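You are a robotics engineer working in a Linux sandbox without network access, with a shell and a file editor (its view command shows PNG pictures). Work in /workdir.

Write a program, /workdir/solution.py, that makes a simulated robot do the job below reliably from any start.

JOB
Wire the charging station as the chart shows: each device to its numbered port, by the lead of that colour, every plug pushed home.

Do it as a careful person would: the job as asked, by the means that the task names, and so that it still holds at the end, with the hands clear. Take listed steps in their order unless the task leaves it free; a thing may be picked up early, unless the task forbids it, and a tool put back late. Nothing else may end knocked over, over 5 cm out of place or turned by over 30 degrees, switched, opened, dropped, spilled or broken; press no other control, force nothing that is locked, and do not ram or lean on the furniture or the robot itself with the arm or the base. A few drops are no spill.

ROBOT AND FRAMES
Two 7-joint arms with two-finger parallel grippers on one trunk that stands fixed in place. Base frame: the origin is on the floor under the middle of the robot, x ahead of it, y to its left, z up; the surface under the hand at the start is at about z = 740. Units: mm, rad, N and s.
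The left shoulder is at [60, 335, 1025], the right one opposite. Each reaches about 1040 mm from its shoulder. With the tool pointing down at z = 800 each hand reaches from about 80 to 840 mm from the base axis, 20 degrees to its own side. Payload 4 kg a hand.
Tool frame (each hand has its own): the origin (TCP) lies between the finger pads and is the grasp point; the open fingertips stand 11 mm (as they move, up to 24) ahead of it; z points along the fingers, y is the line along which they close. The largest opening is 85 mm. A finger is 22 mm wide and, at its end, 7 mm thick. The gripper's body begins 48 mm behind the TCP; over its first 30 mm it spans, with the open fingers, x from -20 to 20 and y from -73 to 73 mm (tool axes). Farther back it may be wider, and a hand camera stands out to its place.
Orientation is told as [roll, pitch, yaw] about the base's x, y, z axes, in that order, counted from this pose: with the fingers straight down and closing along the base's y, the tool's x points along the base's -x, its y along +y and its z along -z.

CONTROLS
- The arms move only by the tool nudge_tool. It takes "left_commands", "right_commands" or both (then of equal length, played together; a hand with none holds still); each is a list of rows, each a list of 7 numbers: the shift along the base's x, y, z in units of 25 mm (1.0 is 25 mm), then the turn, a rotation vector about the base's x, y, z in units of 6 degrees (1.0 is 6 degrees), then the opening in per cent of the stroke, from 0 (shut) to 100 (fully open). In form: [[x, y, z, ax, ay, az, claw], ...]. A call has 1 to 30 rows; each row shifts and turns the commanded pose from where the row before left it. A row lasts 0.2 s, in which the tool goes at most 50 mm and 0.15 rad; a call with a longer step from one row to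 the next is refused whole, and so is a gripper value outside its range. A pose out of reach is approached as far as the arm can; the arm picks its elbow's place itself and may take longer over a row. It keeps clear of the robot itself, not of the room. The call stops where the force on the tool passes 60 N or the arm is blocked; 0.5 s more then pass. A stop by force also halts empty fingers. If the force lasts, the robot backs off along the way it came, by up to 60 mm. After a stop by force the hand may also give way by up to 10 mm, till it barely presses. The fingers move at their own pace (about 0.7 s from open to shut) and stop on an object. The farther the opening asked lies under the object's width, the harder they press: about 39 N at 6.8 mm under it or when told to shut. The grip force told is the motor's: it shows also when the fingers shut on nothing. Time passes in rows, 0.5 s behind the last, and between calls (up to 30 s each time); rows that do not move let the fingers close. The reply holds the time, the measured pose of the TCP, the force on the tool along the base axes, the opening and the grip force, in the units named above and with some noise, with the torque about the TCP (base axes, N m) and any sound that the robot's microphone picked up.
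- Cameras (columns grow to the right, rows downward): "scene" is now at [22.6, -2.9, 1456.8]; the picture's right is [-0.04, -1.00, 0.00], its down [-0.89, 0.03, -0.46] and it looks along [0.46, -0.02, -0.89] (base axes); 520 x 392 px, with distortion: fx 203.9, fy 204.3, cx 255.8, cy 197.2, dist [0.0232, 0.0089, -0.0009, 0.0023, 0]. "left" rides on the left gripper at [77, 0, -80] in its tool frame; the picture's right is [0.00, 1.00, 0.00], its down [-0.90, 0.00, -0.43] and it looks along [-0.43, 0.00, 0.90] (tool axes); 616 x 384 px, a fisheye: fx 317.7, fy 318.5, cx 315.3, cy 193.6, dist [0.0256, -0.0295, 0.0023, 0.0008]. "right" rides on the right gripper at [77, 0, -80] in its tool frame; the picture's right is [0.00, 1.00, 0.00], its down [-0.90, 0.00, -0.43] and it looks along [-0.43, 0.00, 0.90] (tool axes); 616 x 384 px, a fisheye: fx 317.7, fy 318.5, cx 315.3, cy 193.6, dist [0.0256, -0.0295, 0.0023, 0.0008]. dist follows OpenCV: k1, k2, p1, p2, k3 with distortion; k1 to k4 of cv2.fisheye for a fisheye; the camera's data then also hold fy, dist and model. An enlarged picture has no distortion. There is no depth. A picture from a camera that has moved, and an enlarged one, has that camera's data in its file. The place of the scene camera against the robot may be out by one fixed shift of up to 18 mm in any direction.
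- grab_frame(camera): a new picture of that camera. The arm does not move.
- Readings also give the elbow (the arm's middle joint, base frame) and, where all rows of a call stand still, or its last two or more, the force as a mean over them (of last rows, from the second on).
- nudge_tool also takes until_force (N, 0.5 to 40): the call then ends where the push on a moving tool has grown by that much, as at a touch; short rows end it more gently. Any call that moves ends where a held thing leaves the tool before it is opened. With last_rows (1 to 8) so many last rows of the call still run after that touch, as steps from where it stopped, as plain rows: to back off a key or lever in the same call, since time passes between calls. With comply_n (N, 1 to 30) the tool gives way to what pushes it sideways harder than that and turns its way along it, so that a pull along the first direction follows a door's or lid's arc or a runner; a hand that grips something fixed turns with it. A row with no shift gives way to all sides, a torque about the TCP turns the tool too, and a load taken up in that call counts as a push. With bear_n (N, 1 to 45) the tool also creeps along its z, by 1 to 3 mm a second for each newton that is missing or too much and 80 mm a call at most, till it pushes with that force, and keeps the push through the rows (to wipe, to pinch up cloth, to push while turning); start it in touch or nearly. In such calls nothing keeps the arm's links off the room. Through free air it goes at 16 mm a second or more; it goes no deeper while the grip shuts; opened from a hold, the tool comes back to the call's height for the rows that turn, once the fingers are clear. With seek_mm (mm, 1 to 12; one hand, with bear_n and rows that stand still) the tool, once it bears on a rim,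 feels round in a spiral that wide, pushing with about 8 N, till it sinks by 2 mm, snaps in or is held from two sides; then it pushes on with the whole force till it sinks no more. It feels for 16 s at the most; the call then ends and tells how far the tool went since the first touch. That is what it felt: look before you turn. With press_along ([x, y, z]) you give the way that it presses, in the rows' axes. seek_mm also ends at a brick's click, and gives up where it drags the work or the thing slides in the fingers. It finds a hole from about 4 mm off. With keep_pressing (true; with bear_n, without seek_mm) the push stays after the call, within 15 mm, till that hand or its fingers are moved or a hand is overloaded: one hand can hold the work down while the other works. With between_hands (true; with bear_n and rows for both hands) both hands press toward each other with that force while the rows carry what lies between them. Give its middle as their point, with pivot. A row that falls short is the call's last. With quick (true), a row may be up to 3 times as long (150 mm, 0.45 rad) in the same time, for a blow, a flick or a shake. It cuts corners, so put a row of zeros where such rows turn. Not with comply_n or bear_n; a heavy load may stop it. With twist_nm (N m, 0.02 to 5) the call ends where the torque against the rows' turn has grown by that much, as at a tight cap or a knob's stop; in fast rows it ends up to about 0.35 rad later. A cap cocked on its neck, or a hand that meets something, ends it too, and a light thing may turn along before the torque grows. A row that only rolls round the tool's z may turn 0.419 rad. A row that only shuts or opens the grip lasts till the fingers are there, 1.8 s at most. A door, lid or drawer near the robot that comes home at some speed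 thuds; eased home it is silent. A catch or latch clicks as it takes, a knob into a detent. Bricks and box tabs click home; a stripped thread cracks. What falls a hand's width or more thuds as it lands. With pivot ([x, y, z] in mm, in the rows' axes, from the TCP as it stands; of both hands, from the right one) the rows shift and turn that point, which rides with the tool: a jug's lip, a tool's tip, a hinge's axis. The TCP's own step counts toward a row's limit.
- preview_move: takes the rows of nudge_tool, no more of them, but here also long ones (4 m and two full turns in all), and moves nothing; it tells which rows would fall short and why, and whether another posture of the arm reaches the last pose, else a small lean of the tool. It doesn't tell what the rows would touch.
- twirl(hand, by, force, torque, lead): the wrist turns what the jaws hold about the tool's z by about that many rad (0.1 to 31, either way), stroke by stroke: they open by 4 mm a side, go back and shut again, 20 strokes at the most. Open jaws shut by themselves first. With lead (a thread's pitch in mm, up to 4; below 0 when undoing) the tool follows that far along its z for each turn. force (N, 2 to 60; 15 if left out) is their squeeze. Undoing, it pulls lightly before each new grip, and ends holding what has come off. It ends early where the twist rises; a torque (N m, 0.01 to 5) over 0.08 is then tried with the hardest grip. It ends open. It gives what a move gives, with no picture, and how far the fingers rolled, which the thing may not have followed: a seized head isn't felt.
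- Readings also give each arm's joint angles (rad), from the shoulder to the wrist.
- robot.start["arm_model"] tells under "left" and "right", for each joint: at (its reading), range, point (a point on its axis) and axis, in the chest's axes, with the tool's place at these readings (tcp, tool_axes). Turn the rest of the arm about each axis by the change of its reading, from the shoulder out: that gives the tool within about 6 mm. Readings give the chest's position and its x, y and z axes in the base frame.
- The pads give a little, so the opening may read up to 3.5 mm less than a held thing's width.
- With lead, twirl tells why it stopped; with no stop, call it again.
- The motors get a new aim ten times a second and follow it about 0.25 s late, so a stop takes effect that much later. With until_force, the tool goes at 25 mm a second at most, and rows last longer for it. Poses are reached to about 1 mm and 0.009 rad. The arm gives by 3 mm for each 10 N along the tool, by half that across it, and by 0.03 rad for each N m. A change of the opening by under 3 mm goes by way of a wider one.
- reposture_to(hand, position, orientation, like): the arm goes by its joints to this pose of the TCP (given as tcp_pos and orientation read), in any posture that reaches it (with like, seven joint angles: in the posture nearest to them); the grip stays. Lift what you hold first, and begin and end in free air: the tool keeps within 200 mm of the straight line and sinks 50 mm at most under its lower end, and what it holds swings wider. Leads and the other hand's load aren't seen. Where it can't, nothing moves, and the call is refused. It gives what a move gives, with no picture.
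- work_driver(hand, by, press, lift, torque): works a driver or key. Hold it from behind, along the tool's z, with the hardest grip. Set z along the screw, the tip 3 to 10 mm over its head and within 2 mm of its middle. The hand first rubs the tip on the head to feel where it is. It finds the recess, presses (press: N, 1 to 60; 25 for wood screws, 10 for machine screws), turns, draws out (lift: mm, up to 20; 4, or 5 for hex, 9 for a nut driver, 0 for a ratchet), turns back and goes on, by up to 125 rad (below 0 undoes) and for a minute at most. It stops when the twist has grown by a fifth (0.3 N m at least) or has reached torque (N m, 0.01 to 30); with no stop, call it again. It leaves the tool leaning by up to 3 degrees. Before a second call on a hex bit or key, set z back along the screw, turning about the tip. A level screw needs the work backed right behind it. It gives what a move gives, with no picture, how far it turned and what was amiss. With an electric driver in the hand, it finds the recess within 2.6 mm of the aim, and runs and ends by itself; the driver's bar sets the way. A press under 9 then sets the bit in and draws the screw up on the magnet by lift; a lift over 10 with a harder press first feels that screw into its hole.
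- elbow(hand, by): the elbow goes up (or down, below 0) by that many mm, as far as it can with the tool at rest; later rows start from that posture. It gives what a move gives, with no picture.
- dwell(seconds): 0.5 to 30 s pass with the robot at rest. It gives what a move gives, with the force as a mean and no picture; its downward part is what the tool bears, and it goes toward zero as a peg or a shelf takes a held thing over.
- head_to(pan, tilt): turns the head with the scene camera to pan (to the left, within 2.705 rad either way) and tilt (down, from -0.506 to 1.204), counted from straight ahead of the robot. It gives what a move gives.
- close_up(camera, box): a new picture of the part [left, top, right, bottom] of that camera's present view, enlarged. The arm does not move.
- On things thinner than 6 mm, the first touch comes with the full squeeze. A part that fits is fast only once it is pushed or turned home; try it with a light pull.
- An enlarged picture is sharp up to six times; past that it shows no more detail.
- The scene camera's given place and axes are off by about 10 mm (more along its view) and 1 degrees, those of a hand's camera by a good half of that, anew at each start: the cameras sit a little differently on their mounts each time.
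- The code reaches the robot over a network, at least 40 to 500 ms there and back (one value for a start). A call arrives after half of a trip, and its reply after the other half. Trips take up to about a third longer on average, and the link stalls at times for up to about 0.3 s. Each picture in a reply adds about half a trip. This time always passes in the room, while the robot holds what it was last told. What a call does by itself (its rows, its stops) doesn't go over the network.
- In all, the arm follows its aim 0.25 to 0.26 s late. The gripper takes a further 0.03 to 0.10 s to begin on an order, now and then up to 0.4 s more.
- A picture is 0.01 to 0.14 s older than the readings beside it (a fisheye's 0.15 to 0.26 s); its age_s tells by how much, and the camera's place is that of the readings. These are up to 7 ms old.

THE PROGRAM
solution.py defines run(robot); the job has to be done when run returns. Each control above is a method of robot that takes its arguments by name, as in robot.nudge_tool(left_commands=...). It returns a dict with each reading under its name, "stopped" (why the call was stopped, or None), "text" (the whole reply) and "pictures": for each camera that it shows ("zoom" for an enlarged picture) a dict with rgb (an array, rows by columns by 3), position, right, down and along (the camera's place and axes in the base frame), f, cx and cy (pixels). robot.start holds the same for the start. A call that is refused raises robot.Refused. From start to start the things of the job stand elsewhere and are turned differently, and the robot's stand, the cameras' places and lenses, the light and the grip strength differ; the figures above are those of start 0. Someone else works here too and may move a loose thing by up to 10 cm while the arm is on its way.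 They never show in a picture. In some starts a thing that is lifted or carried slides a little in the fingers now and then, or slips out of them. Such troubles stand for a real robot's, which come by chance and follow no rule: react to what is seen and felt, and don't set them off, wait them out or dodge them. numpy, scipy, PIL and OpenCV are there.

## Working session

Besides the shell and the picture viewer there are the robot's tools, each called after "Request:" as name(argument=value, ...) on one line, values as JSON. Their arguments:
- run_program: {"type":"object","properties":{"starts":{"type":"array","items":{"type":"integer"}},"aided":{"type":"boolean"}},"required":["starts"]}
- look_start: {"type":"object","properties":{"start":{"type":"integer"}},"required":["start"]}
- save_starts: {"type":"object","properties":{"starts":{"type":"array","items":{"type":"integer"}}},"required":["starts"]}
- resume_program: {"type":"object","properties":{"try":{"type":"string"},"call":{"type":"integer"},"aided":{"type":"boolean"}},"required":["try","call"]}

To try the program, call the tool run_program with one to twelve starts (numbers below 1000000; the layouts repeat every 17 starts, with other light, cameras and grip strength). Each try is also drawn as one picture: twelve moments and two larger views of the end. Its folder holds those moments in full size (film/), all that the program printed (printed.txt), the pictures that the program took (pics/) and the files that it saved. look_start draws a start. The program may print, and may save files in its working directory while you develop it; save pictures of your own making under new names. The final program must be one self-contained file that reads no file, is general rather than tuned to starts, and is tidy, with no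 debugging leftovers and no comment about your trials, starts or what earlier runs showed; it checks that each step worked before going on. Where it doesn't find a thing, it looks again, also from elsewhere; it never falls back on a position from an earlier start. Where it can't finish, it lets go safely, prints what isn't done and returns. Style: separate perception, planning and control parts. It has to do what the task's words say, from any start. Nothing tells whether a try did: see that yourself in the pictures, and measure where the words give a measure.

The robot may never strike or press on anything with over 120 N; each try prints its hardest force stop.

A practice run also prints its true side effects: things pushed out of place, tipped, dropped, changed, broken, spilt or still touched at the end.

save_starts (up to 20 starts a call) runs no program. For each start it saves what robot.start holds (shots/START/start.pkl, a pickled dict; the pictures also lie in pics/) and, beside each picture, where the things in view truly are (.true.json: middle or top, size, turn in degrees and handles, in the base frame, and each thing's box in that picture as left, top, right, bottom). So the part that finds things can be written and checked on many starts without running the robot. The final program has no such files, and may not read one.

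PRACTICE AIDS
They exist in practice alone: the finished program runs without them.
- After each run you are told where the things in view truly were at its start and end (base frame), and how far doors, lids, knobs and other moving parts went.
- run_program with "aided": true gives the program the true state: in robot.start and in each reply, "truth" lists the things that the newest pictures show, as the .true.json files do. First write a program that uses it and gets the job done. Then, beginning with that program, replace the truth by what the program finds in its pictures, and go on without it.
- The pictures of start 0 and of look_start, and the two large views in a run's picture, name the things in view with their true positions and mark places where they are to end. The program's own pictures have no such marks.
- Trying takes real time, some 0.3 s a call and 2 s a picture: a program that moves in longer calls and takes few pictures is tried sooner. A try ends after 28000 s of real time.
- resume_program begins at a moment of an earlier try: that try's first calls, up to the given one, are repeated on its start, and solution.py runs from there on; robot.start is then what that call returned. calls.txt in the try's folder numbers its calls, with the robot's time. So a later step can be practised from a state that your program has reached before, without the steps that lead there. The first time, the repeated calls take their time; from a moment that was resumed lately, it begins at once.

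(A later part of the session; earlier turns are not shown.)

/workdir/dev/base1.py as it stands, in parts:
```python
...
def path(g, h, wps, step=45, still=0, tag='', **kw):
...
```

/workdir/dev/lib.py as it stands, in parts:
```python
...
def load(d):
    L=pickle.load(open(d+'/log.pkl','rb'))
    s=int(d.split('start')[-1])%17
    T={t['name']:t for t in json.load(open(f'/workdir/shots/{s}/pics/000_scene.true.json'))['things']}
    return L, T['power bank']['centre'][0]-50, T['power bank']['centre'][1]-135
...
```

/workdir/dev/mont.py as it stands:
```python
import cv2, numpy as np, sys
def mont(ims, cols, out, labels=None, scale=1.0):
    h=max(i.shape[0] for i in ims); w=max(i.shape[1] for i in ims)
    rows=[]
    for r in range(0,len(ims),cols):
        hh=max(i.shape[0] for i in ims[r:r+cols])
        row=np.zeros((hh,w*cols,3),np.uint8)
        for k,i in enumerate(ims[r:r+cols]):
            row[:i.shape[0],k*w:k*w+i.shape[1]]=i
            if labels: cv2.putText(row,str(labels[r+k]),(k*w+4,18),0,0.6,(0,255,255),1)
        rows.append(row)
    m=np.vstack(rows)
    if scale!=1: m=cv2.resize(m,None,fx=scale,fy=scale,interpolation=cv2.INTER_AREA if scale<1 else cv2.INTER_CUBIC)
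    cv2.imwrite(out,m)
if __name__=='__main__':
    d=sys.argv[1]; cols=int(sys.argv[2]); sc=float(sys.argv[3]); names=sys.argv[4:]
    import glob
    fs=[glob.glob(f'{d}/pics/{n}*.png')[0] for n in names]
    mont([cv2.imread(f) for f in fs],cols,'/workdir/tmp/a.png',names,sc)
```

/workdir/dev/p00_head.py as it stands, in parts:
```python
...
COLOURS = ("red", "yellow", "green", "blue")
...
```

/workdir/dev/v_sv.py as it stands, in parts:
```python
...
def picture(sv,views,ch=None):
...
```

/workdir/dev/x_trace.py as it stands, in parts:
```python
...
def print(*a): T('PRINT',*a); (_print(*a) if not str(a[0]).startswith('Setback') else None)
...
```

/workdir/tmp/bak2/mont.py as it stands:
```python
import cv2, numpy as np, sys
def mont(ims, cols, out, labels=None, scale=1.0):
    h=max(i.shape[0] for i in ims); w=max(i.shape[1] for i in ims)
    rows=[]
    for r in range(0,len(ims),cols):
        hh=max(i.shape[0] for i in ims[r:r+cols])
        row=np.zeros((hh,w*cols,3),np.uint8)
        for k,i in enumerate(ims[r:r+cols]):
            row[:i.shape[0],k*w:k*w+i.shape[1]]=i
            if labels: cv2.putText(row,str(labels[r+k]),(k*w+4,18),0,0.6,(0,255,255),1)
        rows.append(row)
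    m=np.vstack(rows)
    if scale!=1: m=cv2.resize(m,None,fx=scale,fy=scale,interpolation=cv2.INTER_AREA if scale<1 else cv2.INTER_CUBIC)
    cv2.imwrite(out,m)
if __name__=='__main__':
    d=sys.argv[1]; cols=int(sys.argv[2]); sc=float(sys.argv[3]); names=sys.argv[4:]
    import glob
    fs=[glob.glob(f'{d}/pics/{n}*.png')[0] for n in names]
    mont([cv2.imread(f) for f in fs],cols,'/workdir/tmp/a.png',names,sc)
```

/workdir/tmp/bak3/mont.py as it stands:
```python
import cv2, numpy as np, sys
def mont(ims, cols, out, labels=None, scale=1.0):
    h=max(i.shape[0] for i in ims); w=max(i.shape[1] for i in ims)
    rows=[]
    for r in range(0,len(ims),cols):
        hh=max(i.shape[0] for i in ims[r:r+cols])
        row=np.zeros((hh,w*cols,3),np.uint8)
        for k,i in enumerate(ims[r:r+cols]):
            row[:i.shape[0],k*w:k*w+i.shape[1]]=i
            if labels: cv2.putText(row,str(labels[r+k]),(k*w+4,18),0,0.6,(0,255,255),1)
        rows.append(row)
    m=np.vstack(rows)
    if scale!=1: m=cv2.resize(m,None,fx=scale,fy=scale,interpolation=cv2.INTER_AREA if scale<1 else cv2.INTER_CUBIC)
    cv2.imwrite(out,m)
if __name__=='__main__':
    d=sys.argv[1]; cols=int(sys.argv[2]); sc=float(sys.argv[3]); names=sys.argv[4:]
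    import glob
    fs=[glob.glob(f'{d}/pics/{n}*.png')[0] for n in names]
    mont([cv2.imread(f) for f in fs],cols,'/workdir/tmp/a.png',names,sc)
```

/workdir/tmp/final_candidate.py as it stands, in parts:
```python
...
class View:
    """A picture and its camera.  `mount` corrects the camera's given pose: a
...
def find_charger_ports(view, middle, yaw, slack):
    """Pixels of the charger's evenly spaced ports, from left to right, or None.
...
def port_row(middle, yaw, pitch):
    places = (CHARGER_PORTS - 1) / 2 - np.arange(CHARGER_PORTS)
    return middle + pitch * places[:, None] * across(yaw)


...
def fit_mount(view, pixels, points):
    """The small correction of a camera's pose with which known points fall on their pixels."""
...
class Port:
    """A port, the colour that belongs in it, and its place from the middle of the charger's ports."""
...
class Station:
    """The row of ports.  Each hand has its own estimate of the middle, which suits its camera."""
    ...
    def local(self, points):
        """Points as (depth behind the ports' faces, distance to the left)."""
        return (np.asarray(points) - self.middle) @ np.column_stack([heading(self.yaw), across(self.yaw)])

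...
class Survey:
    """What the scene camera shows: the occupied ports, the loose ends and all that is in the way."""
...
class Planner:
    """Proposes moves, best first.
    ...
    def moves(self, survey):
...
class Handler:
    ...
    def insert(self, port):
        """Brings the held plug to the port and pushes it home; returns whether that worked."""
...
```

View /workdir/tmp/a.png

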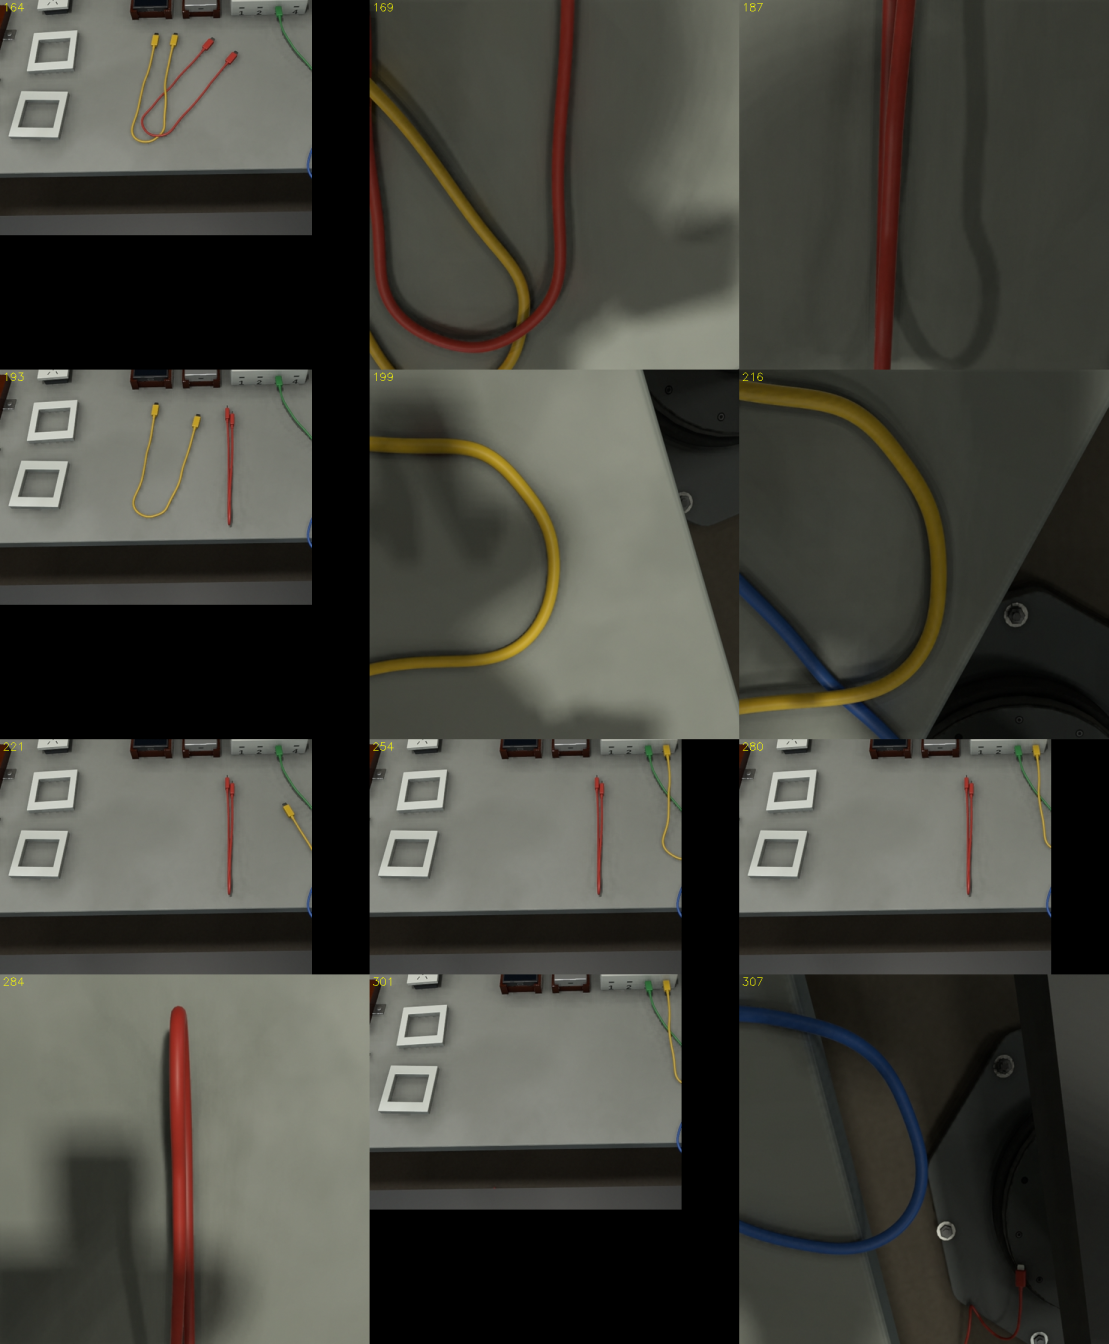

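```bash
cd /workdir && cat dev/p60_survey.py dev/p30_leads.py
```

```text
# ----------------------------------------------------------------------------
# Perception: the state of the whole job
# ----------------------------------------------------------------------------

@dataclass(eq=False)
class Port:
    """A port, the colour that belongs in it, and its place from the middle of the charger's ports."""
    name: str
    colour: str
    offset: np.ndarray
    occupied: bool = False
    home: bool = False


@dataclass
class Station:
    """The row of ports.  Each hand has its own estimate of the middle, which suits its camera."""
    middles: dict
    yaw: float
    ports: list

    @property
    def middle(self):
        return np.mean(list(self.middles.values()), axis=0)

    def point(self, port, hand=None):
        return self.middles.get(hand, self.middle) + port.offset

    def local(self, points):
        """Points as (depth behind the ports' faces, distance to the left)."""
        return (np.asarray(points) - self.middle) @ np.column_stack([heading(self.yaw), across(self.yaw)])

    def on_table(self, points):
        return place(np.atleast_2d(points), np.append(self.middle[:2], TABLE_Z + BODY_HEIGHT / 2), self.yaw)

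    def plug_space(self, port, length):
        """Points on a plug that sits in the port, and on its cable."""
        return place(patch((-length, 0), (-BODY_WIDTH / 2, BODY_WIDTH / 2), 3.0), self.point(port), self.yaw)


@dataclass(eq=False)
class End:
    """A loose end of a lead: its plug, if that shows, and the cable's line from there on."""
    colour: str
    plug: Plug
    line: np.ndarray

    @property
    def point(self):
        return self.plug.centre if self.plug else self.line[0]


class Survey:
    """What the scene camera shows: the occupied ports, the loose ends and all that is in the way."""

    def __init__(self, station, views):
        self.station = station
        near, far = WORK_DEPTH
        middle = station.on_table(((near + far) / 2, 0.0))[0] + 2 * UP
        self.table = TableMap(plan_grid(middle, station.yaw, (far - near, 2 * WORK_HALF_WIDTH), 1.0), views)
        for port in station.ports:
            least = 0.35 if port.home else 0.6
            port.occupied = plug_share(views, station, port, least) > least
            port.home = port.home and port.occupied
        self.lead_points = {colour: self.table.points_of(colour) for colour in COLOURS}
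        self.ends = {colour: self.loose_ends(colour) for colour in COLOURS}
        clutter = self.table.clutter()
        self.clutter = clutter[station.local(clutter)[:, 0] > HAND_DEPTH[0]]
        self.fixtures = np.vstack([station.on_table(patch((-6, 0), (-STATION_HALF_WIDTH, STATION_HALF_WIDTH), 3.0)),
                                   *(station.plug_space(port, 55) for port in station.ports if port.occupied)])

    def ports(self, colour, occupied=None):
        return [port for port in self.station.ports if port.colour == colour and occupied in (None, port.occupied)]

    def loose_ends(self, colour):
        missing = len(self.ports(colour, False))
        if not missing or len(self.lead_points[colour]) < 100:
            return []
        ends = [End(colour, plug, self.table.trace(colour, plug.tail, plug.yaw + np.pi))
                for plug in self.table.plugs(colour)[:missing]]
        while len(ends) < missing:
            ends.append(End(colour, None, (ends[0].line if ends else self.cable_line(colour))[::-1]))
        return ends

    def cable_line(self, colour):
        """The line of a lead that shows no loose plug: from its port, or else from end to end."""
        points, backward = self.lead_points[colour], self.station.yaw + np.pi
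        for port in self.ports(colour, True):
            leaving = self.station.point(port) + 25 * heading(backward)
            return self.table.trace(colour, min(points, key=lambda point: np.linalg.norm(point - leaving)), backward)
        lines = [self.table.trace(colour, points[len(points) // 2], yaw) for yaw in np.arange(8) * np.pi / 4]
        best = max(range(4), key=lambda k: len(lines[k]) + len(lines[k + 4]))
        return np.vstack([lines[best][:0:-1], lines[best + 4]])


def plug_share(views, station, port, least):
    """How much of a plug's place in a port has at least that much of its colour, from 0 to 1."""
    body = place(patch((-22, -8), (-3.5, 3.5)), station.point(port) + 2 * UP, station.yaw)[None]
    shares = [0.0]
    for view in views:
        colours, inside = view.sample(body)
        if inside.all():
            shares.append((tint_maps(colours / table_grey(view.rgb), 0.7)[port.colour] > least).mean())
    return max(shares)

# ----------------------------------------------------------------------------
# Perception: plugs and cables on the table
# ----------------------------------------------------------------------------

TINTS = {"red": (0.68, -0.32, -0.36), "yellow": (0.40, 0.15, -0.55),
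         "green": (-0.24, 0.36, -0.12), "blue": (-0.39, -0.12, 0.51)}
TRACE_STEP = 4.0


def tint_maps(balanced, shade):
    """For each lead's colour, how fully (0 to 1) each pixel has it.  The table's
    grey is 1 in `balanced`; shadow is made up for down to the level `shade`."""
    level = balanced.mean(axis=-1, keepdims=True)
    chroma = (balanced - level) / np.maximum(level, shade)
    tints = np.array([TINTS[colour] for colour in COLOURS])
    lengths = np.linalg.norm(tints, axis=1)
    along = chroma @ (tints / lengths[:, None]).T
    alike = along.max(axis=-1) > 0.85 * np.linalg.norm(chroma, axis=-1)
    nearest = along.argmax(axis=-1)
    return {colour: np.clip(along[..., k] / (0.9 * lengths[k]), 0, 1) * (alike & (nearest == k))
            for k, colour in enumerate(COLOURS)}


def disc(diameter):
    size = int(round(diameter)) | 1
    return cv2.getStructuringElement(cv2.MORPH_ELLIPSE, (size, size))


def patch(along, aside, step=1.0):
    """Points that fill a rectangle, given by its two ranges, in a thing's own axes."""
    ranges = [np.linspace(a, b, max(int(round((b - a) / step)), 1) + 1) for a, b in (along, aside)]
    return np.stack(np.meshgrid(*ranges), axis=-1).reshape(-1, 2)


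def place(points, centre, yaw):
    return centre + points[:, :1] * heading(yaw) + points[:, 1:] * across(yaw)


@dataclass
class Plug:
    colour: str
    centre: np.ndarray
    yaw: float
    score: float

    @property
    def tail(self):
        return self.centre - (BODY_LENGTH / 2 + 3) * heading(self.yaw)


class TableMap:
    """The table from above: where each colour lies, and what else stands on it."""

    BODY = patch((-11, 11), (-5, 5))
    RIM = np.vstack([patch((-11, 11), (7, 9)), patch((-11, 11), (-9, -7)), patch((13, 17), (-6, 6)),
                     patch((-16, -13), (4, 7)), patch((-16, -13), (-7, -4))])
    TAIL = patch((-20, -13), (-1, 1))

    def __init__(self, grid, views, shade=0.7):
        self.grid, self.eye = grid, views[0].origin
        points = grid.points()
        total, weight = np.zeros(points.shape), np.zeros(grid.shape)
        for view in views:
            colours, inside = view.sample(points)
            if not inside.any():
                continue
            share = cv2.distanceTransform(np.pad(inside, 1).astype(np.uint8), cv2.DIST_L2, 3)[1:-1, 1:-1] ** 4
            total += colours / table_grey(colours[inside]) * share[..., None]
            weight += share
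        self.seen = weight > 0
        self.colours = np.where(self.seen[..., None], total / np.maximum(weight, 1e-9)[..., None], 1.0)
        self.tints = tint_maps(self.colours, shade)
        for colour, tint in self.tints.items():
            bulky = cv2.morphologyEx((tint > 0.4).astype(np.uint8), cv2.MORPH_OPEN, disc(30 * grid.per_mm))
            self.tints[colour] = tint * (cv2.dilate(bulky, disc(40 * grid.per_mm)) == 0)

    def points_of(self, colour, least=0.4):
        return self.grid.point(*np.nonzero(self.tints[colour] > least))

    def clutter(self):
        """Points that are neither bare table nor part of a lead."""
        smooth = cv2.GaussianBlur(self.colours, (0, 0), 2.0 * self.grid.per_mm)
        level = smooth.mean(axis=-1)
        odd = (level < 0.55) | (level > 1.35) | (np.ptp(smooth, axis=-1) > 0.22) | ~self.seen
        leads = cv2.dilate((sum(self.tints.values()) > 0.4).astype(np.uint8), disc(16 * self.grid.per_mm))
        return self.grid.point(*np.nonzero(odd & (leads == 0)))[::3]

    def slant(self, point):
        """How far a plug's outline is drawn out to either side by being seen aslant."""
        sight = point - self.eye
        return 0.4 * BODY_HEIGHT * (sight / sight[2] - UP)

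    def plugs(self, colour):
        """The plugs of a colour, best first.  Other leads may lie across them."""
        own = self.tints[colour]
        others = sum(self.tints.values()) - own
        filled = cv2.GaussianBlur(own, (0, 0), 4.0 * self.grid.per_mm)

        def fit(pose):
            centre = np.array([pose[0], pose[1], self.grid.middle[2]])
            body, rim, tail = (place(part, centre, pose[2]) for part in (self.BODY, self.RIM, self.TAIL))
            read, slant = self.grid.read, self.slant(centre)
            return (read(own, body).mean() + 0.4 * read(others, body).mean() + 0.15 * (read(own, tail).mean() - 1)
                    - np.minimum(read(own, rim + slant), read(own, rim - slant)).mean())

        found = []
        for row, column, _ in peaks(filled, int(13 * self.grid.per_mm), 0.5, 8):
            seed = self.grid.point(row, column)
            poses = [(*(seed + shift * heading(yaw))[:2], yaw)
                     for yaw in np.arange(0, 2 * np.pi, np.pi / 12) for shift in (-5, 0, 5)]
            poses.sort(key=fit, reverse=True)
            turned = next(pose for pose in poses if np.cos(pose[2] - poses[0][2]) < 0)
            pose = max((climb(fit, start, (1.5, 1.5, 0.1)) for start in (poses[0], turned)), key=fit)
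            found.append(Plug(colour, np.array([pose[0], pose[1], TABLE_Z + BODY_HEIGHT / 2]),
                              wrap(pose[2]), fit(pose)))
        kept = []
        for plug in sorted(found, key=lambda plug: -plug.score):
            if plug.score > 0.6 and all(np.linalg.norm(plug.centre - other.centre) > 10 for other in kept):
                kept.append(plug)
        return kept

    def trace(self, colour, start, yaw):
        """A cable's middle line from a point on, in steps of TRACE_STEP.  It
        keeps its course where it crosses itself or runs under another lead."""
        own = cv2.GaussianBlur(self.tints[colour], (0, 0), 1.2 * self.grid.per_mm)
        worth = own + 0.3 * (sum(self.tints.values()) - self.tints[colour])
        turns, bends = (values.reshape(-1, 1) for values in np.meshgrid(np.linspace(-0.5, 0.5, 17),
                                                                        np.linspace(-0.3, 0.3, 13)))
        weights = 0.85 ** np.arange(7)
        line = [np.array([start[0], start[1], TABLE_Z + CABLE_WIDTH / 2])]
        while len(line) * TRACE_STEP < LEAD_LENGTH + 2 * BODY_LENGTH:
            courses = yaw + turns + bends * np.arange(len(weights))
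            steps = np.stack([np.cos(courses), np.sin(courses), 0 * courses], axis=-1)
            arcs = line[-1] + TRACE_STEP * np.cumsum(steps, axis=1)
            scores = self.grid.read(worth, arcs) @ weights / weights.sum() - (0.5 * turns ** 2 + bends ** 2).ravel()
            best = int(np.argmax(scores))
            if self.grid.read(own, arcs[best]).max() < 0.25:
                break
            line.append(arcs[best, 0])
            yaw = courses[best, 0]
        return np.array(line)

    def coverings(self, colour, line):
        """Where other leads lie on top of a cable, as (index on its line, colour)."""
        places = np.arange(0, len(line) - 0.9, 0.25)
        points = np.column_stack([np.interp(places, np.arange(len(line)), axis) for axis in line.T])
        shown = {other: self.grid.read(tint, points) for other, tint in self.tints.items()}
        return {(int(round(index)), other) for other in COLOURS
                for index in places[(shown[colour] < 0.2) & (shown[other] > 0.68)]}


def table_grey(colours):
    """The colour of the table: the commonest of the brighter greys."""
    colours = colours.reshape(-1, 3)[::7]
    level = colours.mean(axis=1)
    return np.median(colours[level > 0.7 * np.percentile(level, 70)], axis=0)


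def climb(score, start, steps):
    simplex = np.vstack([start, np.array(start) + np.diag(steps)])
    return minimize(lambda x: -score(x), start, method="Nelder-Mead",
                    options={"initial_simplex": simplex, "xatol": 0.01, "fatol": 1e-4}).x
```

```bash
cd /workdir && cat dev/x_trace.py dev/lib.py dev/v_pick.py dev/steps.sh; sed -n 295,310p dev/p80_job.py; cat dev/p00_head.py
```

```text
import pickle, traceback, time
np.set_printoptions(precision=2, suppress=True, linewidth=200)
TXT=[]; LOG=[]; RIG=[]
def _t(): return RIG[0].readings['time_s'] if RIG else 0
def T(*a): TXT.append(f"{_t():6.1f} "+' '.join(str(x) for x in a))
_print=print
def print(*a): T('PRINT',*a); (_print(*a) if not str(a[0]).startswith('Setback') else None)
_call=Rig.call; NC=[0]
def call(self,control,**kw):
    if not RIG: RIG.append(self)
    r=_call(self,control,**kw); NC[0]+=1
    if control=='nudge_tool':
        h='left' if 'left_commands' in kw else 'right'
        snd=[l for l in r['text'].splitlines() if l.startswith('heard')]
        T(f'   #{NC[0]}',h[0],r[h+'_tcp_pos'],r[h+'_orientation'],'F',r[h+'_ft_force'],'w',r[h+'_grip_width'],kw.get('until_force',''),(r['stopped'] or '').replace('the force on the tool changed by as much as was asked','FORCE')[:90].split(';')[0],*snd)
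    elif control=='preview_move' and 'every row' not in r['text']: T('   preview',r['text'][:110])
    elif control=='reposture_to': T('   reposture',kw['hand'],r['stopped'])
    elif control=='close_up': LOG.append(dict(kind='pic',t=_t(),n=NC[0],cam=kw['camera'],pic=r['pictures']['zoom'],read={k:v for k,v in self.readings.items() if k not in('pictures','arm_model')}))
    return r
Rig.call=call
def spy(owner,name,fmt):
    f=getattr(owner,name) if owner else globals()[name]
    def g(*a,**k):
        r=f(*a,**k); T(name,fmt(r,*a)); return r
    setattr(owner,name,g) if owner else globals().__setitem__(name,g)
def _sv(r,rig,st):
    LOG.append(dict(kind='survey',t=_t(),n=NC[0],station=dict(middles=st.middles,yaw=st.yaw,ports=[dict(vars(p)) for p in st.ports]),mount=rig.scene_mount,mounts={h:a.mount for h,a in rig.arms.items()}))
    return f'#{NC[0]} '+''.join(p.colour[0].upper() if p.home else (p.colour[0] if p.occupied else '.') for p in sorted(st.ports,key=lambda p:-p.offset[1]))+' '+' '.join(f"{c[0]}{np.int32(st.local(e.point))}{int(np.degrees(e.plug.yaw)) if e.plug else '?'}" for c in COLOURS for e in r.ends[c])
spy(None,'take_survey',_sv)
def _ch(r,job,sv):
    if r is None: return None
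    h,m,spot,turn=r; LOG.append(dict(kind='choice',point=m.grip.point,goal=spot.point if spot else job.station.point(m.port)))
    return f"{h.arm.name} {m.grip.end.colour} {np.int32(job.station.local(m.grip.point))} reach {m.grip.reach} open {m.grip.opening} -> {m.port.name if m.port else (np.int32(job.station.local(spot.point)).tolist(),round(float(spot.yaw),2))}{' LIFT' if m.bend else ''}{' CROWDED' if m.grip.crowded else ''} turn {turn:.1f}"
spy(Job,'choose',_ch)
spy(None,'fit_charger',lambda r,*a:f'{len(a[0])} {r}')
spy(None,'find_station',lambda r,*a:f'{r.middles} {r.yaw:.4f} '+' '.join(f'{p.colour[0]}{p.offset}' for p in r.ports))
spy(None,'measure_hold',lambda r,*a:r and np.array([r.ahead,r.left,r.below,r.pitch]))
spy(Handler,'line_up',lambda r,h,p:r is not None and f'{r} vs plan {(r-h.port_pose(p,0))[:3]} slots {SL[-1]}')
spy(Handler,'check_grip',lambda r,h,g,*a:f'{r.point-g.point} {wrap(r.yaw-g.yaw):.2f} open {r.opening}')
spy(Handler,'depth',lambda r,*a:round(r,2))
spy(Handler,'inspect',lambda r,h,p:f'{p.name} {r and (r.centre-h.station.point(p,h.arm.name))[:2]} {r and round(r.score,2)}')
SL=[]; _fs=find_slots
def find_slots(*a):
    r=_fs(*a); SL.append([round(c,2) for _,c in r]); return r
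import os
MOST_STEPS=40
_fst=find_station
def find_station(rig):
    if rig.robot.start['time_s']>0:
        d,n=open('/workdir/tmp/resume.txt').read().split()
        e=[e for e in pickle.load(open(f'/workdir/runs/{d}/log.pkl','rb')) if e['kind']=='survey' and e['n']<=int(n)][-1]; s=e['station']
        rig.scene_mount=e['mount']
        for h,m in e['mounts'].items(): rig.arms[h].mount=m
        rig.turn_head(*HEAD_POSES[0])
        return Station(s['middles'],s['yaw'],[Port(**p) for p in s['ports']])
    return _fst(rig)
_run=run
def run(robot):
    if robot.start['time_s']>0:
        pics={h:robot.grab_frame(camera=h)['pictures'][h] for h in HANDS}
        robot.start.update(robot.dwell(seconds=0.5)); robot.start['pictures']=pics
    try: _run(robot)
    except Exception: T(traceback.format_exc()); raise
    finally:
        open('log.txt','w').write('\n'.join(TXT)+'\n'); pickle.dump(LOG,open('log.pkl','wb'))
import glob,pickle,json,sys,os
sys.path.insert(0,'/workdir/dev')
from mont import mont
for _f in sorted(glob.glob('/workdir/dev/p[0-9]*_*.py')):
    exec(compile(open(_f).read(),_f,'exec'))
np.set_printoptions(precision=2, suppress=True, linewidth=170)
def load(d):
    L=pickle.load(open(d+'/log.pkl','rb'))
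    s=int(d.split('start')[-1])%17
    T={t['name']:t for t in json.load(open(f'/workdir/shots/{s}/pics/000_scene.true.json'))['things']}
    return L, T['power bank']['centre'][0]-50, T['power bank']['centre'][1]-135
def bgr(a,gain=1): return np.clip(a[...,::-1]*gain,0,255).astype(np.uint8)
RUNS=sorted(glob.glob('/workdir/runs/009_*'))
def draw(tm, plugs=(), pts=()):
    im=bgr(tm.colours*110).copy(); g=tm.grid
    for p in plugs:
        q=place(np.array([[-12,-6],[12,-6],[19,0],[12,6],[-12,6.]]),p.centre,p.yaw); r,c=g.cell(q)
        cv2.polylines(im,[np.int32(np.c_[c,r]*16)],True,(255,255,255),1,cv2.LINE_AA,4)
        cv2.putText(im,f'{p.score:.2f}',(int(c[2])+6,int(r[2])),0,0.35,(255,255,0),1)
    for P,col in pts:
        r,c=g.cell(np.atleast_2d(P))
        for a,b in zip(r,c): cv2.circle(im,(int(round(b)),int(round(a))),1 if len(r)>3 else 4,col,-1)
    return im
# v_pick.py scale cols run:t0:t1 ... : surveys of several runs
import sys; sys.path.insert(0,'/workdir/dev')
from lib import *
from v_sv import surveys,picture
ims=[];lab=[]
for a in sys.argv[3:]:
    d,t0,t1=a.split(':'); d=glob.glob(f'/workdir/runs/{d.replace("/","_start")}')[0]
    for e,st,views,ch in surveys(d,float(t0),float(t1)):
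        ims.append(picture(Survey(st,views),views,ch)[20:380,60:840]); lab.append(f"{d.split('start')[-1]} {e['t']:.0f}")
mont(ims,int(sys.argv[2]),'/workdir/tmp/a.png',lab,float(sys.argv[1]))
#!/bin/bash
# steps.sh run start...
r=$1; shift
for s in "$@"; do echo "== $s"; grep -E 'choose|PRINT (Try|Setb)' runs/${r}_start$s/log.txt | sed -E 's/ reach 3.5//; s/ reach [0-9]{3}.0//; s/ open [0-9.]+//; s/ turn [03].[01]//; s/ choose//; s/the charger.s //; s/ from the left//; s/PRINT (Trying again|Setback): /!/; s/stopped in row.*asked.*/FORCE/; s/ left / L /; s/ right / R /; s/^ *([0-9]+)\.[0-9]/\1/' | tr '\n' ';' | sed -E 's/ +/ /g' | cut -c1-3500; echo; done
    def lay(self, grip, spot, turn):
        arm = self.arm
        if not grip.on_body and self.station.local(grip.point)[0] > HAND_DEPTH[0] + 55:
            arm.go(shifted(arm.aim, 8 * UP - 35 * heading(grip.yaw)), step=20, until_force=TUG)
        self.carry(*self.laying_poses(grip, spot, turn))
        if grip.on_body and arm.width < (BODY_HEIGHT + BODY_WIDTH) / 2:
            self.tip_over()
        else:
            self.put_down()

    def lift_over(self, grip, bend, spot):
        """Lifts a lead by its bend till it hangs free, and lays it out straight; returns whether it got to the spot.
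        A lead that tugs goes back down the slant that it came up: lowered on to itself, it would kink."""
        arm = self.arm
        up, down = self.flight(grip.point, arm.aim[5], bend, spot)
        free = arm.approach(*up, step=20, until_force=TUG)
"""Wires the charging station as its chart shows.

Perception turns pictures into the chart's wiring and into ports, plugs and
cables; planning picks the next move so that the leads do not tangle; control
carries the moves out and checks each one by sight, sound and feel.
Units: mm, rad, N.
"""
from dataclasses import dataclass, field, replace
from itertools import combinations

import cv2
import numpy as np
from scipy import ndimage
from scipy.optimize import least_squares, linear_sum_assignment, minimize
from scipy.spatial import cKDTree
from scipy.spatial.transform import Rotation

# ----------------------------------------------------------------------------
# The robot and the shapes of the things
# ----------------------------------------------------------------------------

HANDS = ("left", "right")
SIDE = {"left": 1.0, "right": -1.0}
SHOULDER = {"left": np.array([60.0, 335.0]), "right": np.array([60.0, -335.0])}
TOOL_DOWN = np.diag([-1.0, 1.0, -1.0])
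CAMERA_IN_TOOL = np.array([77.0, 0.0, -80.0])
CAMERA_AXES_IN_TOOL = np.array([[0.0, -0.9026, -0.4305], [1.0, 0.0, 0.0], [0.0, -0.4305, 0.9026]])
FINGER_REACH = 23.9
FINGER_WIDTH = 22.0
FINGER_THICKNESS = 7.0
STROKE = 85.0
WRIST_MIDDLE = np.radians(90)
# How far from its shoulder a hand that points down can be: near the table, and at the shoulder's height.
LOW_REACH, HIGH_REACH = (242.0, 725.0), 662.0
PARK_POSITION, PARK_YAW = np.array([320.0, 540.0, 990.0]), 0.6
PARK_JOINTS = [-1.7, 0.6, -1.6, 1.9, 0.6, 1.3, 2.5]
UP = np.array([0.0, 0.0, 1.0])

TABLE_Z = 740.0
COLOURS = ("red", "yellow", "green", "blue")
BODY_LENGTH, BODY_WIDTH, BODY_HEIGHT = 24.0, 12.0, 8.0
BODY_ROUNDING = 0.65
NOSE_LENGTH = 7.0
CABLE_WIDTH = 4.0
LEAD_LENGTH = 400.0
PORT_SIZE = (9.0, 3.4)
PORT_RISE = 28.0
CHARGER_PORTS = 4
CHARGER_PITCH = 36.0
CHARGER_SIZE = (75.0, 150.0, 50.0)
CHART_BEHIND = 175.0
STATION_HALF_WIDTH = 290.0
STATION_YAWS = np.linspace(-0.45, 0.45, 7)

# From the ports' faces: the part of the table that is watched, where plugs are laid and where fingers may come down.
WORK_DEPTH, WORK_HALF_WIDTH = (-400.0, -8.0), 430.0
PLUG_DEPTH = (-258.0, -66.0)
HAND_DEPTH = (-298.0, -60.0)


def heading(yaw):
    return np.array([np.cos(yaw), np.sin(yaw), 0.0])


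def across(yaw):
    return np.array([-np.sin(yaw), np.cos(yaw), 0.0])


def wrap(angle):
    return (angle + np.pi) % (2 * np.pi) - np.pi


def unit(vector):
    return vector / max(np.linalg.norm(vector), 1e-9)


def tool_axes(roll, pitch, yaw):
    return Rotation.from_euler("xyz", [roll, pitch, yaw]).as_matrix() @ TOOL_DOWN
```

```bash
cd /workdir && cat dev/p10_camera.py | head -120; cat dev/p70_arm.py; cat dev/v_sv.py; cat runs/034_start316/pics/280_zoom.json
```

```text
# ----------------------------------------------------------------------------
# Perception: cameras and flat maps
# ----------------------------------------------------------------------------

class View:
    """A picture and its camera.  `mount` corrects the camera's given pose: a
    rotation vector and a shift, both in the camera's own axes."""

    def __init__(self, picture, mount=np.zeros(6)):
        self.picture = picture
        self.rgb = picture.get("rgb")
        given = np.column_stack([picture["right"], picture["down"], picture["along"]])
        self.axes = given @ Rotation.from_rotvec(mount[:3]).as_matrix()
        self.origin = np.asarray(picture["position"], float) + given @ mount[3:]
        self.focal = np.array([picture["f"], picture.get("fy", picture["f"])])
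        self.centre = np.array([picture["cx"], picture["cy"]])

    def remounted(self, mount):
        return View(self.picture, mount)

    def project(self, points):
        local = (np.asarray(points, float) - self.origin) @ self.axes
        flat = local[..., :2] / np.maximum(local[..., 2:], 1e-3)
        radius = np.maximum(np.linalg.norm(flat, axis=-1, keepdims=True), 1e-9)
        k = self.picture.get("dist")
        if self.picture.get("model") == "fisheye":
            angle = np.arctan(radius)
            flat = flat / radius * angle * np.polyval([k[3], k[2], k[1], k[0], 1], angle ** 2)
        elif k is not None:
            flat = flat * (1 + k[0] * radius ** 2 + k[1] * radius ** 4)
        return flat * self.focal + self.centre

    def hit(self, pixels, point, normal):
        """Where the rays through pixels of an enlarged picture meet a plane."""
        flat = (np.asarray(pixels, float) - self.centre) / self.focal
        rays = np.concatenate([flat, np.ones_like(flat[..., :1])], axis=-1) @ self.axes.T
        depth = (np.asarray(point) - self.origin) @ normal / (rays @ normal)
        return self.origin + rays * np.asarray(depth)[..., None]

    def sample(self, points):
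        """The colours at a 2-d array of points, and which of them are in the picture."""
        pixels = self.project(points).astype(np.float32)
        height, width = self.rgb.shape[:2]
        inside = np.all((pixels >= 0) & (pixels <= [width - 1, height - 1]), axis=-1)
        colours = cv2.remap(self.rgb.astype(np.float32), pixels[..., 0], pixels[..., 1],
                            cv2.INTER_LINEAR, borderMode=cv2.BORDER_REPLICATE)
        return colours, inside


class Grid:
    """A rectangular raster in a plane: rows run along `down`, columns along `right`."""

    def __init__(self, middle, down, right, size, per_mm):
        self.middle, self.down, self.right = np.asarray(middle, float), down, right
        self.per_mm = per_mm
        self.shape = tuple(2 * int(round(s * per_mm / 2)) + 1 for s in size)
        self.half = (np.array(self.shape) - 1) / 2

    def point(self, row, column):
        row = (np.asarray(row)[..., None] - self.half[0]) / self.per_mm
        column = (np.asarray(column)[..., None] - self.half[1]) / self.per_mm
        return self.middle + row * self.down + column * self.right

    def points(self):
        return self.point(*np.indices(self.shape))

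    def cell(self, points):
        offset = (np.asarray(points) - self.middle) * self.per_mm
        return offset @ self.down + self.half[0], offset @ self.right + self.half[1]

    def read(self, image, points, outside=0.0):
        return ndimage.map_coordinates(image, self.cell(points), output=float, order=1, cval=outside)


def plan_grid(middle, yaw, size, per_mm):
    """A level grid seen from above, its top edge towards `yaw`."""
    return Grid(middle, -heading(yaw), -across(yaw), size, per_mm)


def log_brightness(rgb):
    return np.log(rgb.mean(axis=-1) + 8.0).astype(np.float32)


def peaks(score, apart, floor, most):
    """The best local maxima as (row, column, score), to a fraction of a cell."""
    rows, columns = np.nonzero((score == ndimage.maximum_filter(score, apart)) & (score > floor))
    found = []
    for row, column in sorted(zip(rows, columns), key=lambda cell: -score[cell]):
        if 0 < row < score.shape[0] - 1 and 0 < column < score.shape[1] - 1 and len(found) < most:
            found.append((row + vertex(*score[row - 1:row + 2, column]),
                          column + vertex(*score[row, column - 1:column + 2]), score[row, column]))
    return found


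def vertex(before, at, after):
    return float(np.clip(0.5 * (before - after) / min(before - 2 * at + after, -1e-9), -0.5, 0.5))



# ----------------------------------------------------------------------------
# Control: the robot and its arms
# ----------------------------------------------------------------------------

OUT_OF_REACH = "out of reach"


class Trouble(Exception):
    """A step did not work; the program looks again and plans anew."""


def pose(position, yaw=0.0, pitch=0.0, roll=0.0):
    return np.array([*position, roll, pitch, yaw], float)


def shifted(base, shift):
    return base + np.array([*shift, 0.0, 0.0, 0.0])


class Rig:
    """The robot with its latest readings."""

    def __init__(self, robot):
        self.robot = robot
        self.readings = dict(robot.start)
        self.sounds = []
        self.arms = {name: Arm(self, name) for name in HANDS}
        self.scene_mount = np.zeros(6)
        self.head = self.scene = None

    def call(self, control, **arguments):
        try:
            reply = getattr(self.robot, control)(**arguments)
        except self.robot.Refused as refusal:
            raise Trouble(f"{control} was refused: {refusal}") from refusal
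        self.readings.update(reply)
        self.sounds += [line for line in reply["text"].splitlines() if line.startswith("heard")]
        return reply

    def heard(self, sound):
        return any(sound in line for line in self.sounds)

    def enlarge(self, camera, whole, points, mount):
        """A close-up of the part of the view `whole` that holds the points."""
        pixels = whole.project(points)
        size = np.array(whole.picture["rgb"].shape[1::-1])
        low = np.clip(pixels.min(axis=0), 0, size - 40)
        high = np.clip(pixels.max(axis=0), low + 40, size)
        reply = self.call("close_up", camera=camera, box=[int(round(edge)) for edge in (*low, *high)])
        return View(reply["pictures"]["zoom"], mount)

    def turn_head(self, pan, tilt):
        if self.head != (pan, tilt):
            self.call("head_to", pan=pan, tilt=tilt)
            self.call("dwell", seconds=0.5)
            self.head, self.scene = (pan, tilt), self.call("grab_frame", camera="scene")["pictures"]["scene"]

    def scene_close_up(self, points):
        return self.enlarge("scene", View(self.scene, self.scene_mount), points, self.scene_mount)


class Arm:
    """One arm.  Poses are [x, y, z, roll, pitch, yaw]; the yaw is not wrapped,
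    so that the wrist turns the way on which it has room."""

    def __init__(self, rig, name):
        self.rig, self.name, self.side = rig, name, SIDE[name]
        self.mount = np.zeros(6)
        self.aim = self.measured_near(self.side * WRIST_MIDDLE)
        self.claw = self.width / STROKE * 100

    def reading(self, key):
        return np.array(self.rig.readings[f"{self.name}_{key}"], float)

    def measured_near(self, yaw):
        """The measured pose, its yaw within half a turn of the given one."""
        now = np.concatenate([self.reading("tcp_pos"), self.reading("orientation")])
        now[5] = yaw + wrap(now[5] - yaw)
        return now

    @property
    def measured(self):
        return self.measured_near(self.aim[5])

    @property
    def width(self):
        return float(self.reading("grip_width"))

    def wrist_yaw(self, yaw):
        return self.side * WRIST_MIDDLE + wrap(yaw - self.side * WRIST_MIDDLE)

    def rows(self, waypoints, step, turn):
        rows, start = [], self.aim
        for goal in waypoints:
            count = int(np.ceil(max(np.linalg.norm(goal[:3] - start[:3]) / step,
                                    np.linalg.norm(goal[3:] - start[3:]) / turn, 1)))
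            way = np.linspace(start, goal, count + 1)
            for before, after in zip(way, way[1:]):
                rotation = Rotation.from_matrix(tool_axes(*after[3:]) @ tool_axes(*before[3:]).T)
                rows.append([*((after[:3] - before[:3]) / 25), *(np.degrees(rotation.as_rotvec()) / 6),
                             np.clip(self.claw, 0, 100)])
            start = goal
        return [[float(value) for value in row] for row in rows]

    def move(self, *waypoints, step=40.0, settle=0, **options):
        """Goes through the waypoints; returns why it was stopped, or None."""
        rows = self.rows([*waypoints, *[waypoints[-1]] * settle], step, 0.13)
        for first in range(0, len(rows), 30):
            reply = self.rig.call("nudge_tool", **{f"{self.name}_commands": rows[first:first + 30]}, **options)
            if reply["stopped"] or OUT_OF_REACH in reply["text"]:
                self.aim = self.measured
                return reply["stopped"] or OUT_OF_REACH
        self.aim = waypoints[-1]
        return None

    def go(self, *waypoints, **options):
        """A move that has to arrive."""
        stopped = self.move(*waypoints, **options)
        if stopped:
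            raise Trouble(f"the {self.name} arm did not arrive: {stopped}")

    def approach(self, *waypoints, **options):
        """A move that may fall short of its poses; returns whether nothing else than the arm's reach held it back."""
        return self.move(*waypoints, **options) in (None, OUT_OF_REACH)

    def set_opening(self, millimetres):
        self.claw = millimetres / STROKE * 100
        self.move(self.aim, settle=2)

    def reaches(self, *waypoints):
        rows = self.rows(waypoints, 200.0, 0.8)
        return "every row is in reach" in self.rig.call("preview_move", **{f"{self.name}_commands": rows})["text"]

    def park(self):
        """Takes the arm out of the scene camera's view, in a posture from which it reaches the most."""
        goal = pose(PARK_POSITION * [1, self.side, 1], self.side * PARK_YAW)
        if self.move(goal) or np.abs(self.reading("joint angles") - PARK_JOINTS).max() > 0.8:
            self.rig.call("reposture_to", hand=self.name, position=goal[:3].tolist(), orientation=goal[3:].tolist(),
                          like=PARK_JOINTS)
            self.aim = self.measured_near(goal[5])

    def camera(self):
        """The hand camera's whole view from where the arm stands, without a picture."""
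        now = self.measured
        axes = tool_axes(*now[3:])
        right, down, along = (axes @ CAMERA_AXES_IN_TOOL).T
        picture = dict(self.rig.robot.start["pictures"][self.name], position=now[:3] + axes @ CAMERA_IN_TOOL,
                       right=right, down=down, along=along)
        return View(picture, self.mount)

    def look(self, points):
        return self.rig.enlarge(self.name, self.camera(), points, self.mount)
# v_sv.py rundir t0 t1 [scale] [cols]: the surveys of a run, redone with the present code
import sys; sys.path.insert(0,'/workdir/dev')
from lib import *
def surveys(d,t0=0,t1=1e9):
    L=pickle.load(open(d+'/log.pkl','rb'))
    for k,e in enumerate(L):
        if e['kind']=='survey' and t0<=e['t']<=t1:
            s=e['station']; st=Station(s['middles'],s['yaw'],[Port(**p) for p in s['ports']])
            pics=[q for q in L[:k] if q['kind']=='pic' and q['cam']=='scene'][-2:]
            ch=next((q for q in L[k+1:] if q['kind'] in('choice','survey')),None)
            yield e,st,[View(q['pic'],e['mount']) for q in pics],(ch if ch and ch['kind']=='choice' else None)
def picture(sv,views,ch=None):
    st=sv.station
    g=plan_grid(st.on_table((-160,0))[0]+2*UP,st.yaw,(400,900),1.0); tm=TableMap(g,views)
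    ends=[e for c in COLOURS for e in sv.ends[c]]
    im=draw(tm,[e.plug for e in ends if e.plug],[(e.point,(255,0,255)) for e in ends if not e.plug]+([(e.line[::3],(0,0,0) if k%2 else (255,255,255)) for k,e in enumerate(ends) if len(e.line)>12] if os.environ.get('LINES') else []))
    if ch:
        a,b=[tuple(int(x) for x in g.cell(ch[k])[::-1]) for k in('point','goal')]
        cv2.arrowedLine(im,a,b,(0,0,0),1,cv2.LINE_AA,0,0.05)
    return im
if __name__=='__main__':
    d,t0,t1=sys.argv[1],float(sys.argv[2]),float(sys.argv[3]); sc=float(sys.argv[4]) if len(sys.argv)>4 else 0.7; cols=int(sys.argv[5]) if len(sys.argv)>5 else 2
    ims=[];lab=[]
    for e,st,views,ch in surveys(d,t0,t1):
        ims.append(picture(Survey(st,views),views,ch)); lab.append(f"{e['t']:.0f} #{e['n']}")
    mont(ims,cols,'/workdir/tmp/a.png',lab,sc)
{"position": [31.4, -0.2, 1464.6], "right": [-0.0017, -1.0, 0.0], "down": [-0.8421, 0.0014, -0.5393], "along": [0.5393, -0.0009, -0.8421], "f": 728.7, "cx": 349.9, "cy": 58.2, "age_s": 0.035}
```

```bash
cd /workdir && sed -n 290,298p dev/p80_job.py; grep -n "def take" -A 20 dev/p80_job.py | sed -n 22,60p
```

```text
        start = self.arm.aim
        if self.station.local(start[:3])[0] > -50:
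            start = shifted(start, 8 * UP - 20 * heading(self.station.yaw))
        self.arm.go(start, at_height(start, CARRY_Z), *waypoints, step=20, until_force=TUG)

    def lay(self, grip, spot, turn):
        arm = self.arm
        if not grip.on_body and self.station.local(grip.point)[0] > HAND_DEPTH[0] + 55:
            arm.go(shifted(arm.aim, 8 * UP - 35 * heading(grip.yaw)), step=20, until_force=TUG)
--
266:    def take(self, grip, turn):
267-        """Closes the fingers on the lead, their tips just off the table.  Returns
268-        whether the plug is held squarely enough for a port."""
269-        arm = self.arm
270-        over = pose(at_height(grip.point, CARRY_Z), arm.aim[5] + wrap(grip.yaw + turn - arm.aim[5]))
271-        arm.claw = grip.opening / STROKE * 100
272-        arm.go(over, at_height(over, GRIP_Z + 38), step=25)
273-        touched = self.feel_down(at_height(over, GRIP_Z))
274-        surface = arm.measured[2] - FINGER_REACH
275-        if surface > TABLE_Z + 10:
276-            raise Trouble("the fingers met something above the table")
277-        arm.go(at_height(over, arm.measured[2] + (1.3 if grip.on_body else 0.7)))
278-        arm.set_opening(0)
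279-        self.below = arm.measured[2] - surface - BODY_HEIGHT / 2
280-        low, high = (BODY_HEIGHT - 2, BODY_WIDTH + 1.4) if grip.on_body else (THINNEST, CABLE_WIDTH + 2)
281-        if not low < arm.width < high:
282-            arm.set_opening(max(grip.opening, arm.width + 5))
283-            raise Trouble(f"the fingers did not close on the {grip.end.colour} lead alone")
284-        return touched and surface < TABLE_Z + 2.5 and arm.width > BODY_WIDTH - 1.5
285-
286-    # Laying down
```

```bash
cd /workdir && cat > dev/clean_sv.py <<'E'
# surveys of a clean run, rebuilt from its pictures and the true place of the station
import sys; sys.path.insert(0,'/workdir/dev')
from lib import *
def pic(d,n):
    f=glob.glob(f'{d}/pics/{n:03d}_*.png')[0]; p=json.load(open(f[:-4]+'.json'))
    p['rgb']=cv2.imread(f)[...,::-1].copy(); return p
def station_of(d):
    s=int(d.split('start')[-1])%17
    T={t['name']:t for t in json.load(open(f'/workdir/shots/{s}/pics/000_scene.true.json'))['things']}
    mid=np.array([T['power bank']['centre'][0]-50, T['power bank']['centre'][1]-135,768.])
    v=View(pic(d,10)); px=None
    for g in (0,0.15,-0.15):
        px=find_charger_ports(v,mid,g,45)
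        if px is not None: break
    mount=fit_mount(v,px,port_row(mid,0.,36.))
    ports=[Port(n,c,np.array([0,y,0.])) for n,c,y in (('phone','red',235),('2','red',18),('bank','blue',135),('1','blue',54),('speaker','yellow',-135),('4','yellow',-54),('router','green',-235),('3','green',-18))]
    return Station({'left':mid,'right':mid},0.,ports),mount
def survey_numbers(d):
    ns=sorted(int(os.path.basename(f)[:3]) for f in glob.glob(d+'/pics/*_zoom.json') if json.load(open(f))['position'][2]>1400)
    return [n for n in ns if n+1 in ns and n>60 and (n+2 not in ns)]
def survey_at(d,n):
    st,mount=station_of(d); views=[View(pic(d,k),mount) for k in (n,n+1)]
    return Survey(st,views),views
if __name__=='__main__':
    from v_sv import picture
    d=sys.argv[1]; ims=[]
    for n in map(int,sys.argv[2:]):
        sv,views=survey_at(d,n); st=sv.station
        for c in COLOURS:
            for e in sv.ends[c]: print(n,c,e.plug and (np.int32(st.local(e.plug.centre)),round(e.plug.yaw,2),round(e.plug.score,2)),len(e.line),np.int32(st.local(e.line[[0,-1]])).tolist())
        for m,_ in zip(Planner(st).moves(sv),range(4)):
            print('   move',m.grip.end.colour,np.int32(st.local(m.grip.point)),round(m.grip.yaw,2),m.grip.reach,m.port and m.port.name,m.bend is not None,[(np.int32(st.local(s.point)).tolist(),round(float(s.yaw),2)) for s in m.spots[:2]])
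        ims.append(picture(sv,views))
    mont(ims,1,'/workdir/tmp/a.png',sys.argv[2:],1.0)
E
LINES=1 python3 dev/clean_sv.py runs/034_start316 164 280
```

```text
164 red (array([-68, 122], dtype=int32), np.float64(-0.64), np.float64(0.93)) 111 [[-80, 131], [-90, 71]]
164 red (array([-99,  78], dtype=int32), np.float64(-0.66), np.float64(0.93)) 111 [[-111, 87], [-58, 114]]
164 yellow (array([-57, 188], dtype=int32), np.float64(-0.18), np.float64(0.89)) 111 [[-72, 190], [-44, 225]]
164 yellow (array([-56, 225], dtype=int32), np.float64(-0.13), np.float64(0.89)) 111 [[-71, 227], [-46, 186]]
164 blue (array([-156, -156], dtype=int32), np.float64(-0.37), np.float64(0.91)) 112 [[-170, -151], [-131, -145]]
164 blue (array([-143, -137], dtype=int32), np.float64(-0.56), np.float64(0.9)) 112 [[-156, -129], [-142, -153]]
   move red [-226  176] 2.5 283.0 None True [([-296, 108], -0.0), ([-296, 60], 0.3)]
   move red [-195  223] -0.68 163.0 None True [([-296, 108], -0.0), ([-296, 60], 0.3)]
   move yellow [-245  253] -2.82 251.0 None True [([-287, -148], 0.45), ([-287, -76], 0.15)]
   move yellow [-215  200] 0.01 159.0 None True [([-287, -148], 0.45), ([-287, -76], 0.15)]
280 red None 59 [[-284, 89], [-54, 85]]
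280 red None 59 [[-54, 85], [-284, 89]]
280 blue (array([-143, -137], dtype=int32), np.float64(-0.53), np.float64(0.93)) 112 [[-156, -130], [-143, -153]]
280 blue (array([-156, -156], dtype=int32), np.float64(-0.36), np.float64(0.9)) 112 [[-170, -151], [-132, -146]]
   move red [-248   88] 3.08 36.0 None False [([-235, 137], 0.4), ([-227, 184], 0.4)]
   move red [-248   88] 3.08 36.0 None False [([-235, 137], 0.4), ([-227, 184], 0.4)]
   move red [-220   86] 3.08 64.0 None False [([-150, 82], 3.08), ([-160, 122], 3.38)]
   move red [-192   83] 3.02 92.0 None False [([-123, 75], 3.02), ([-130, 116], 3.32)]
```

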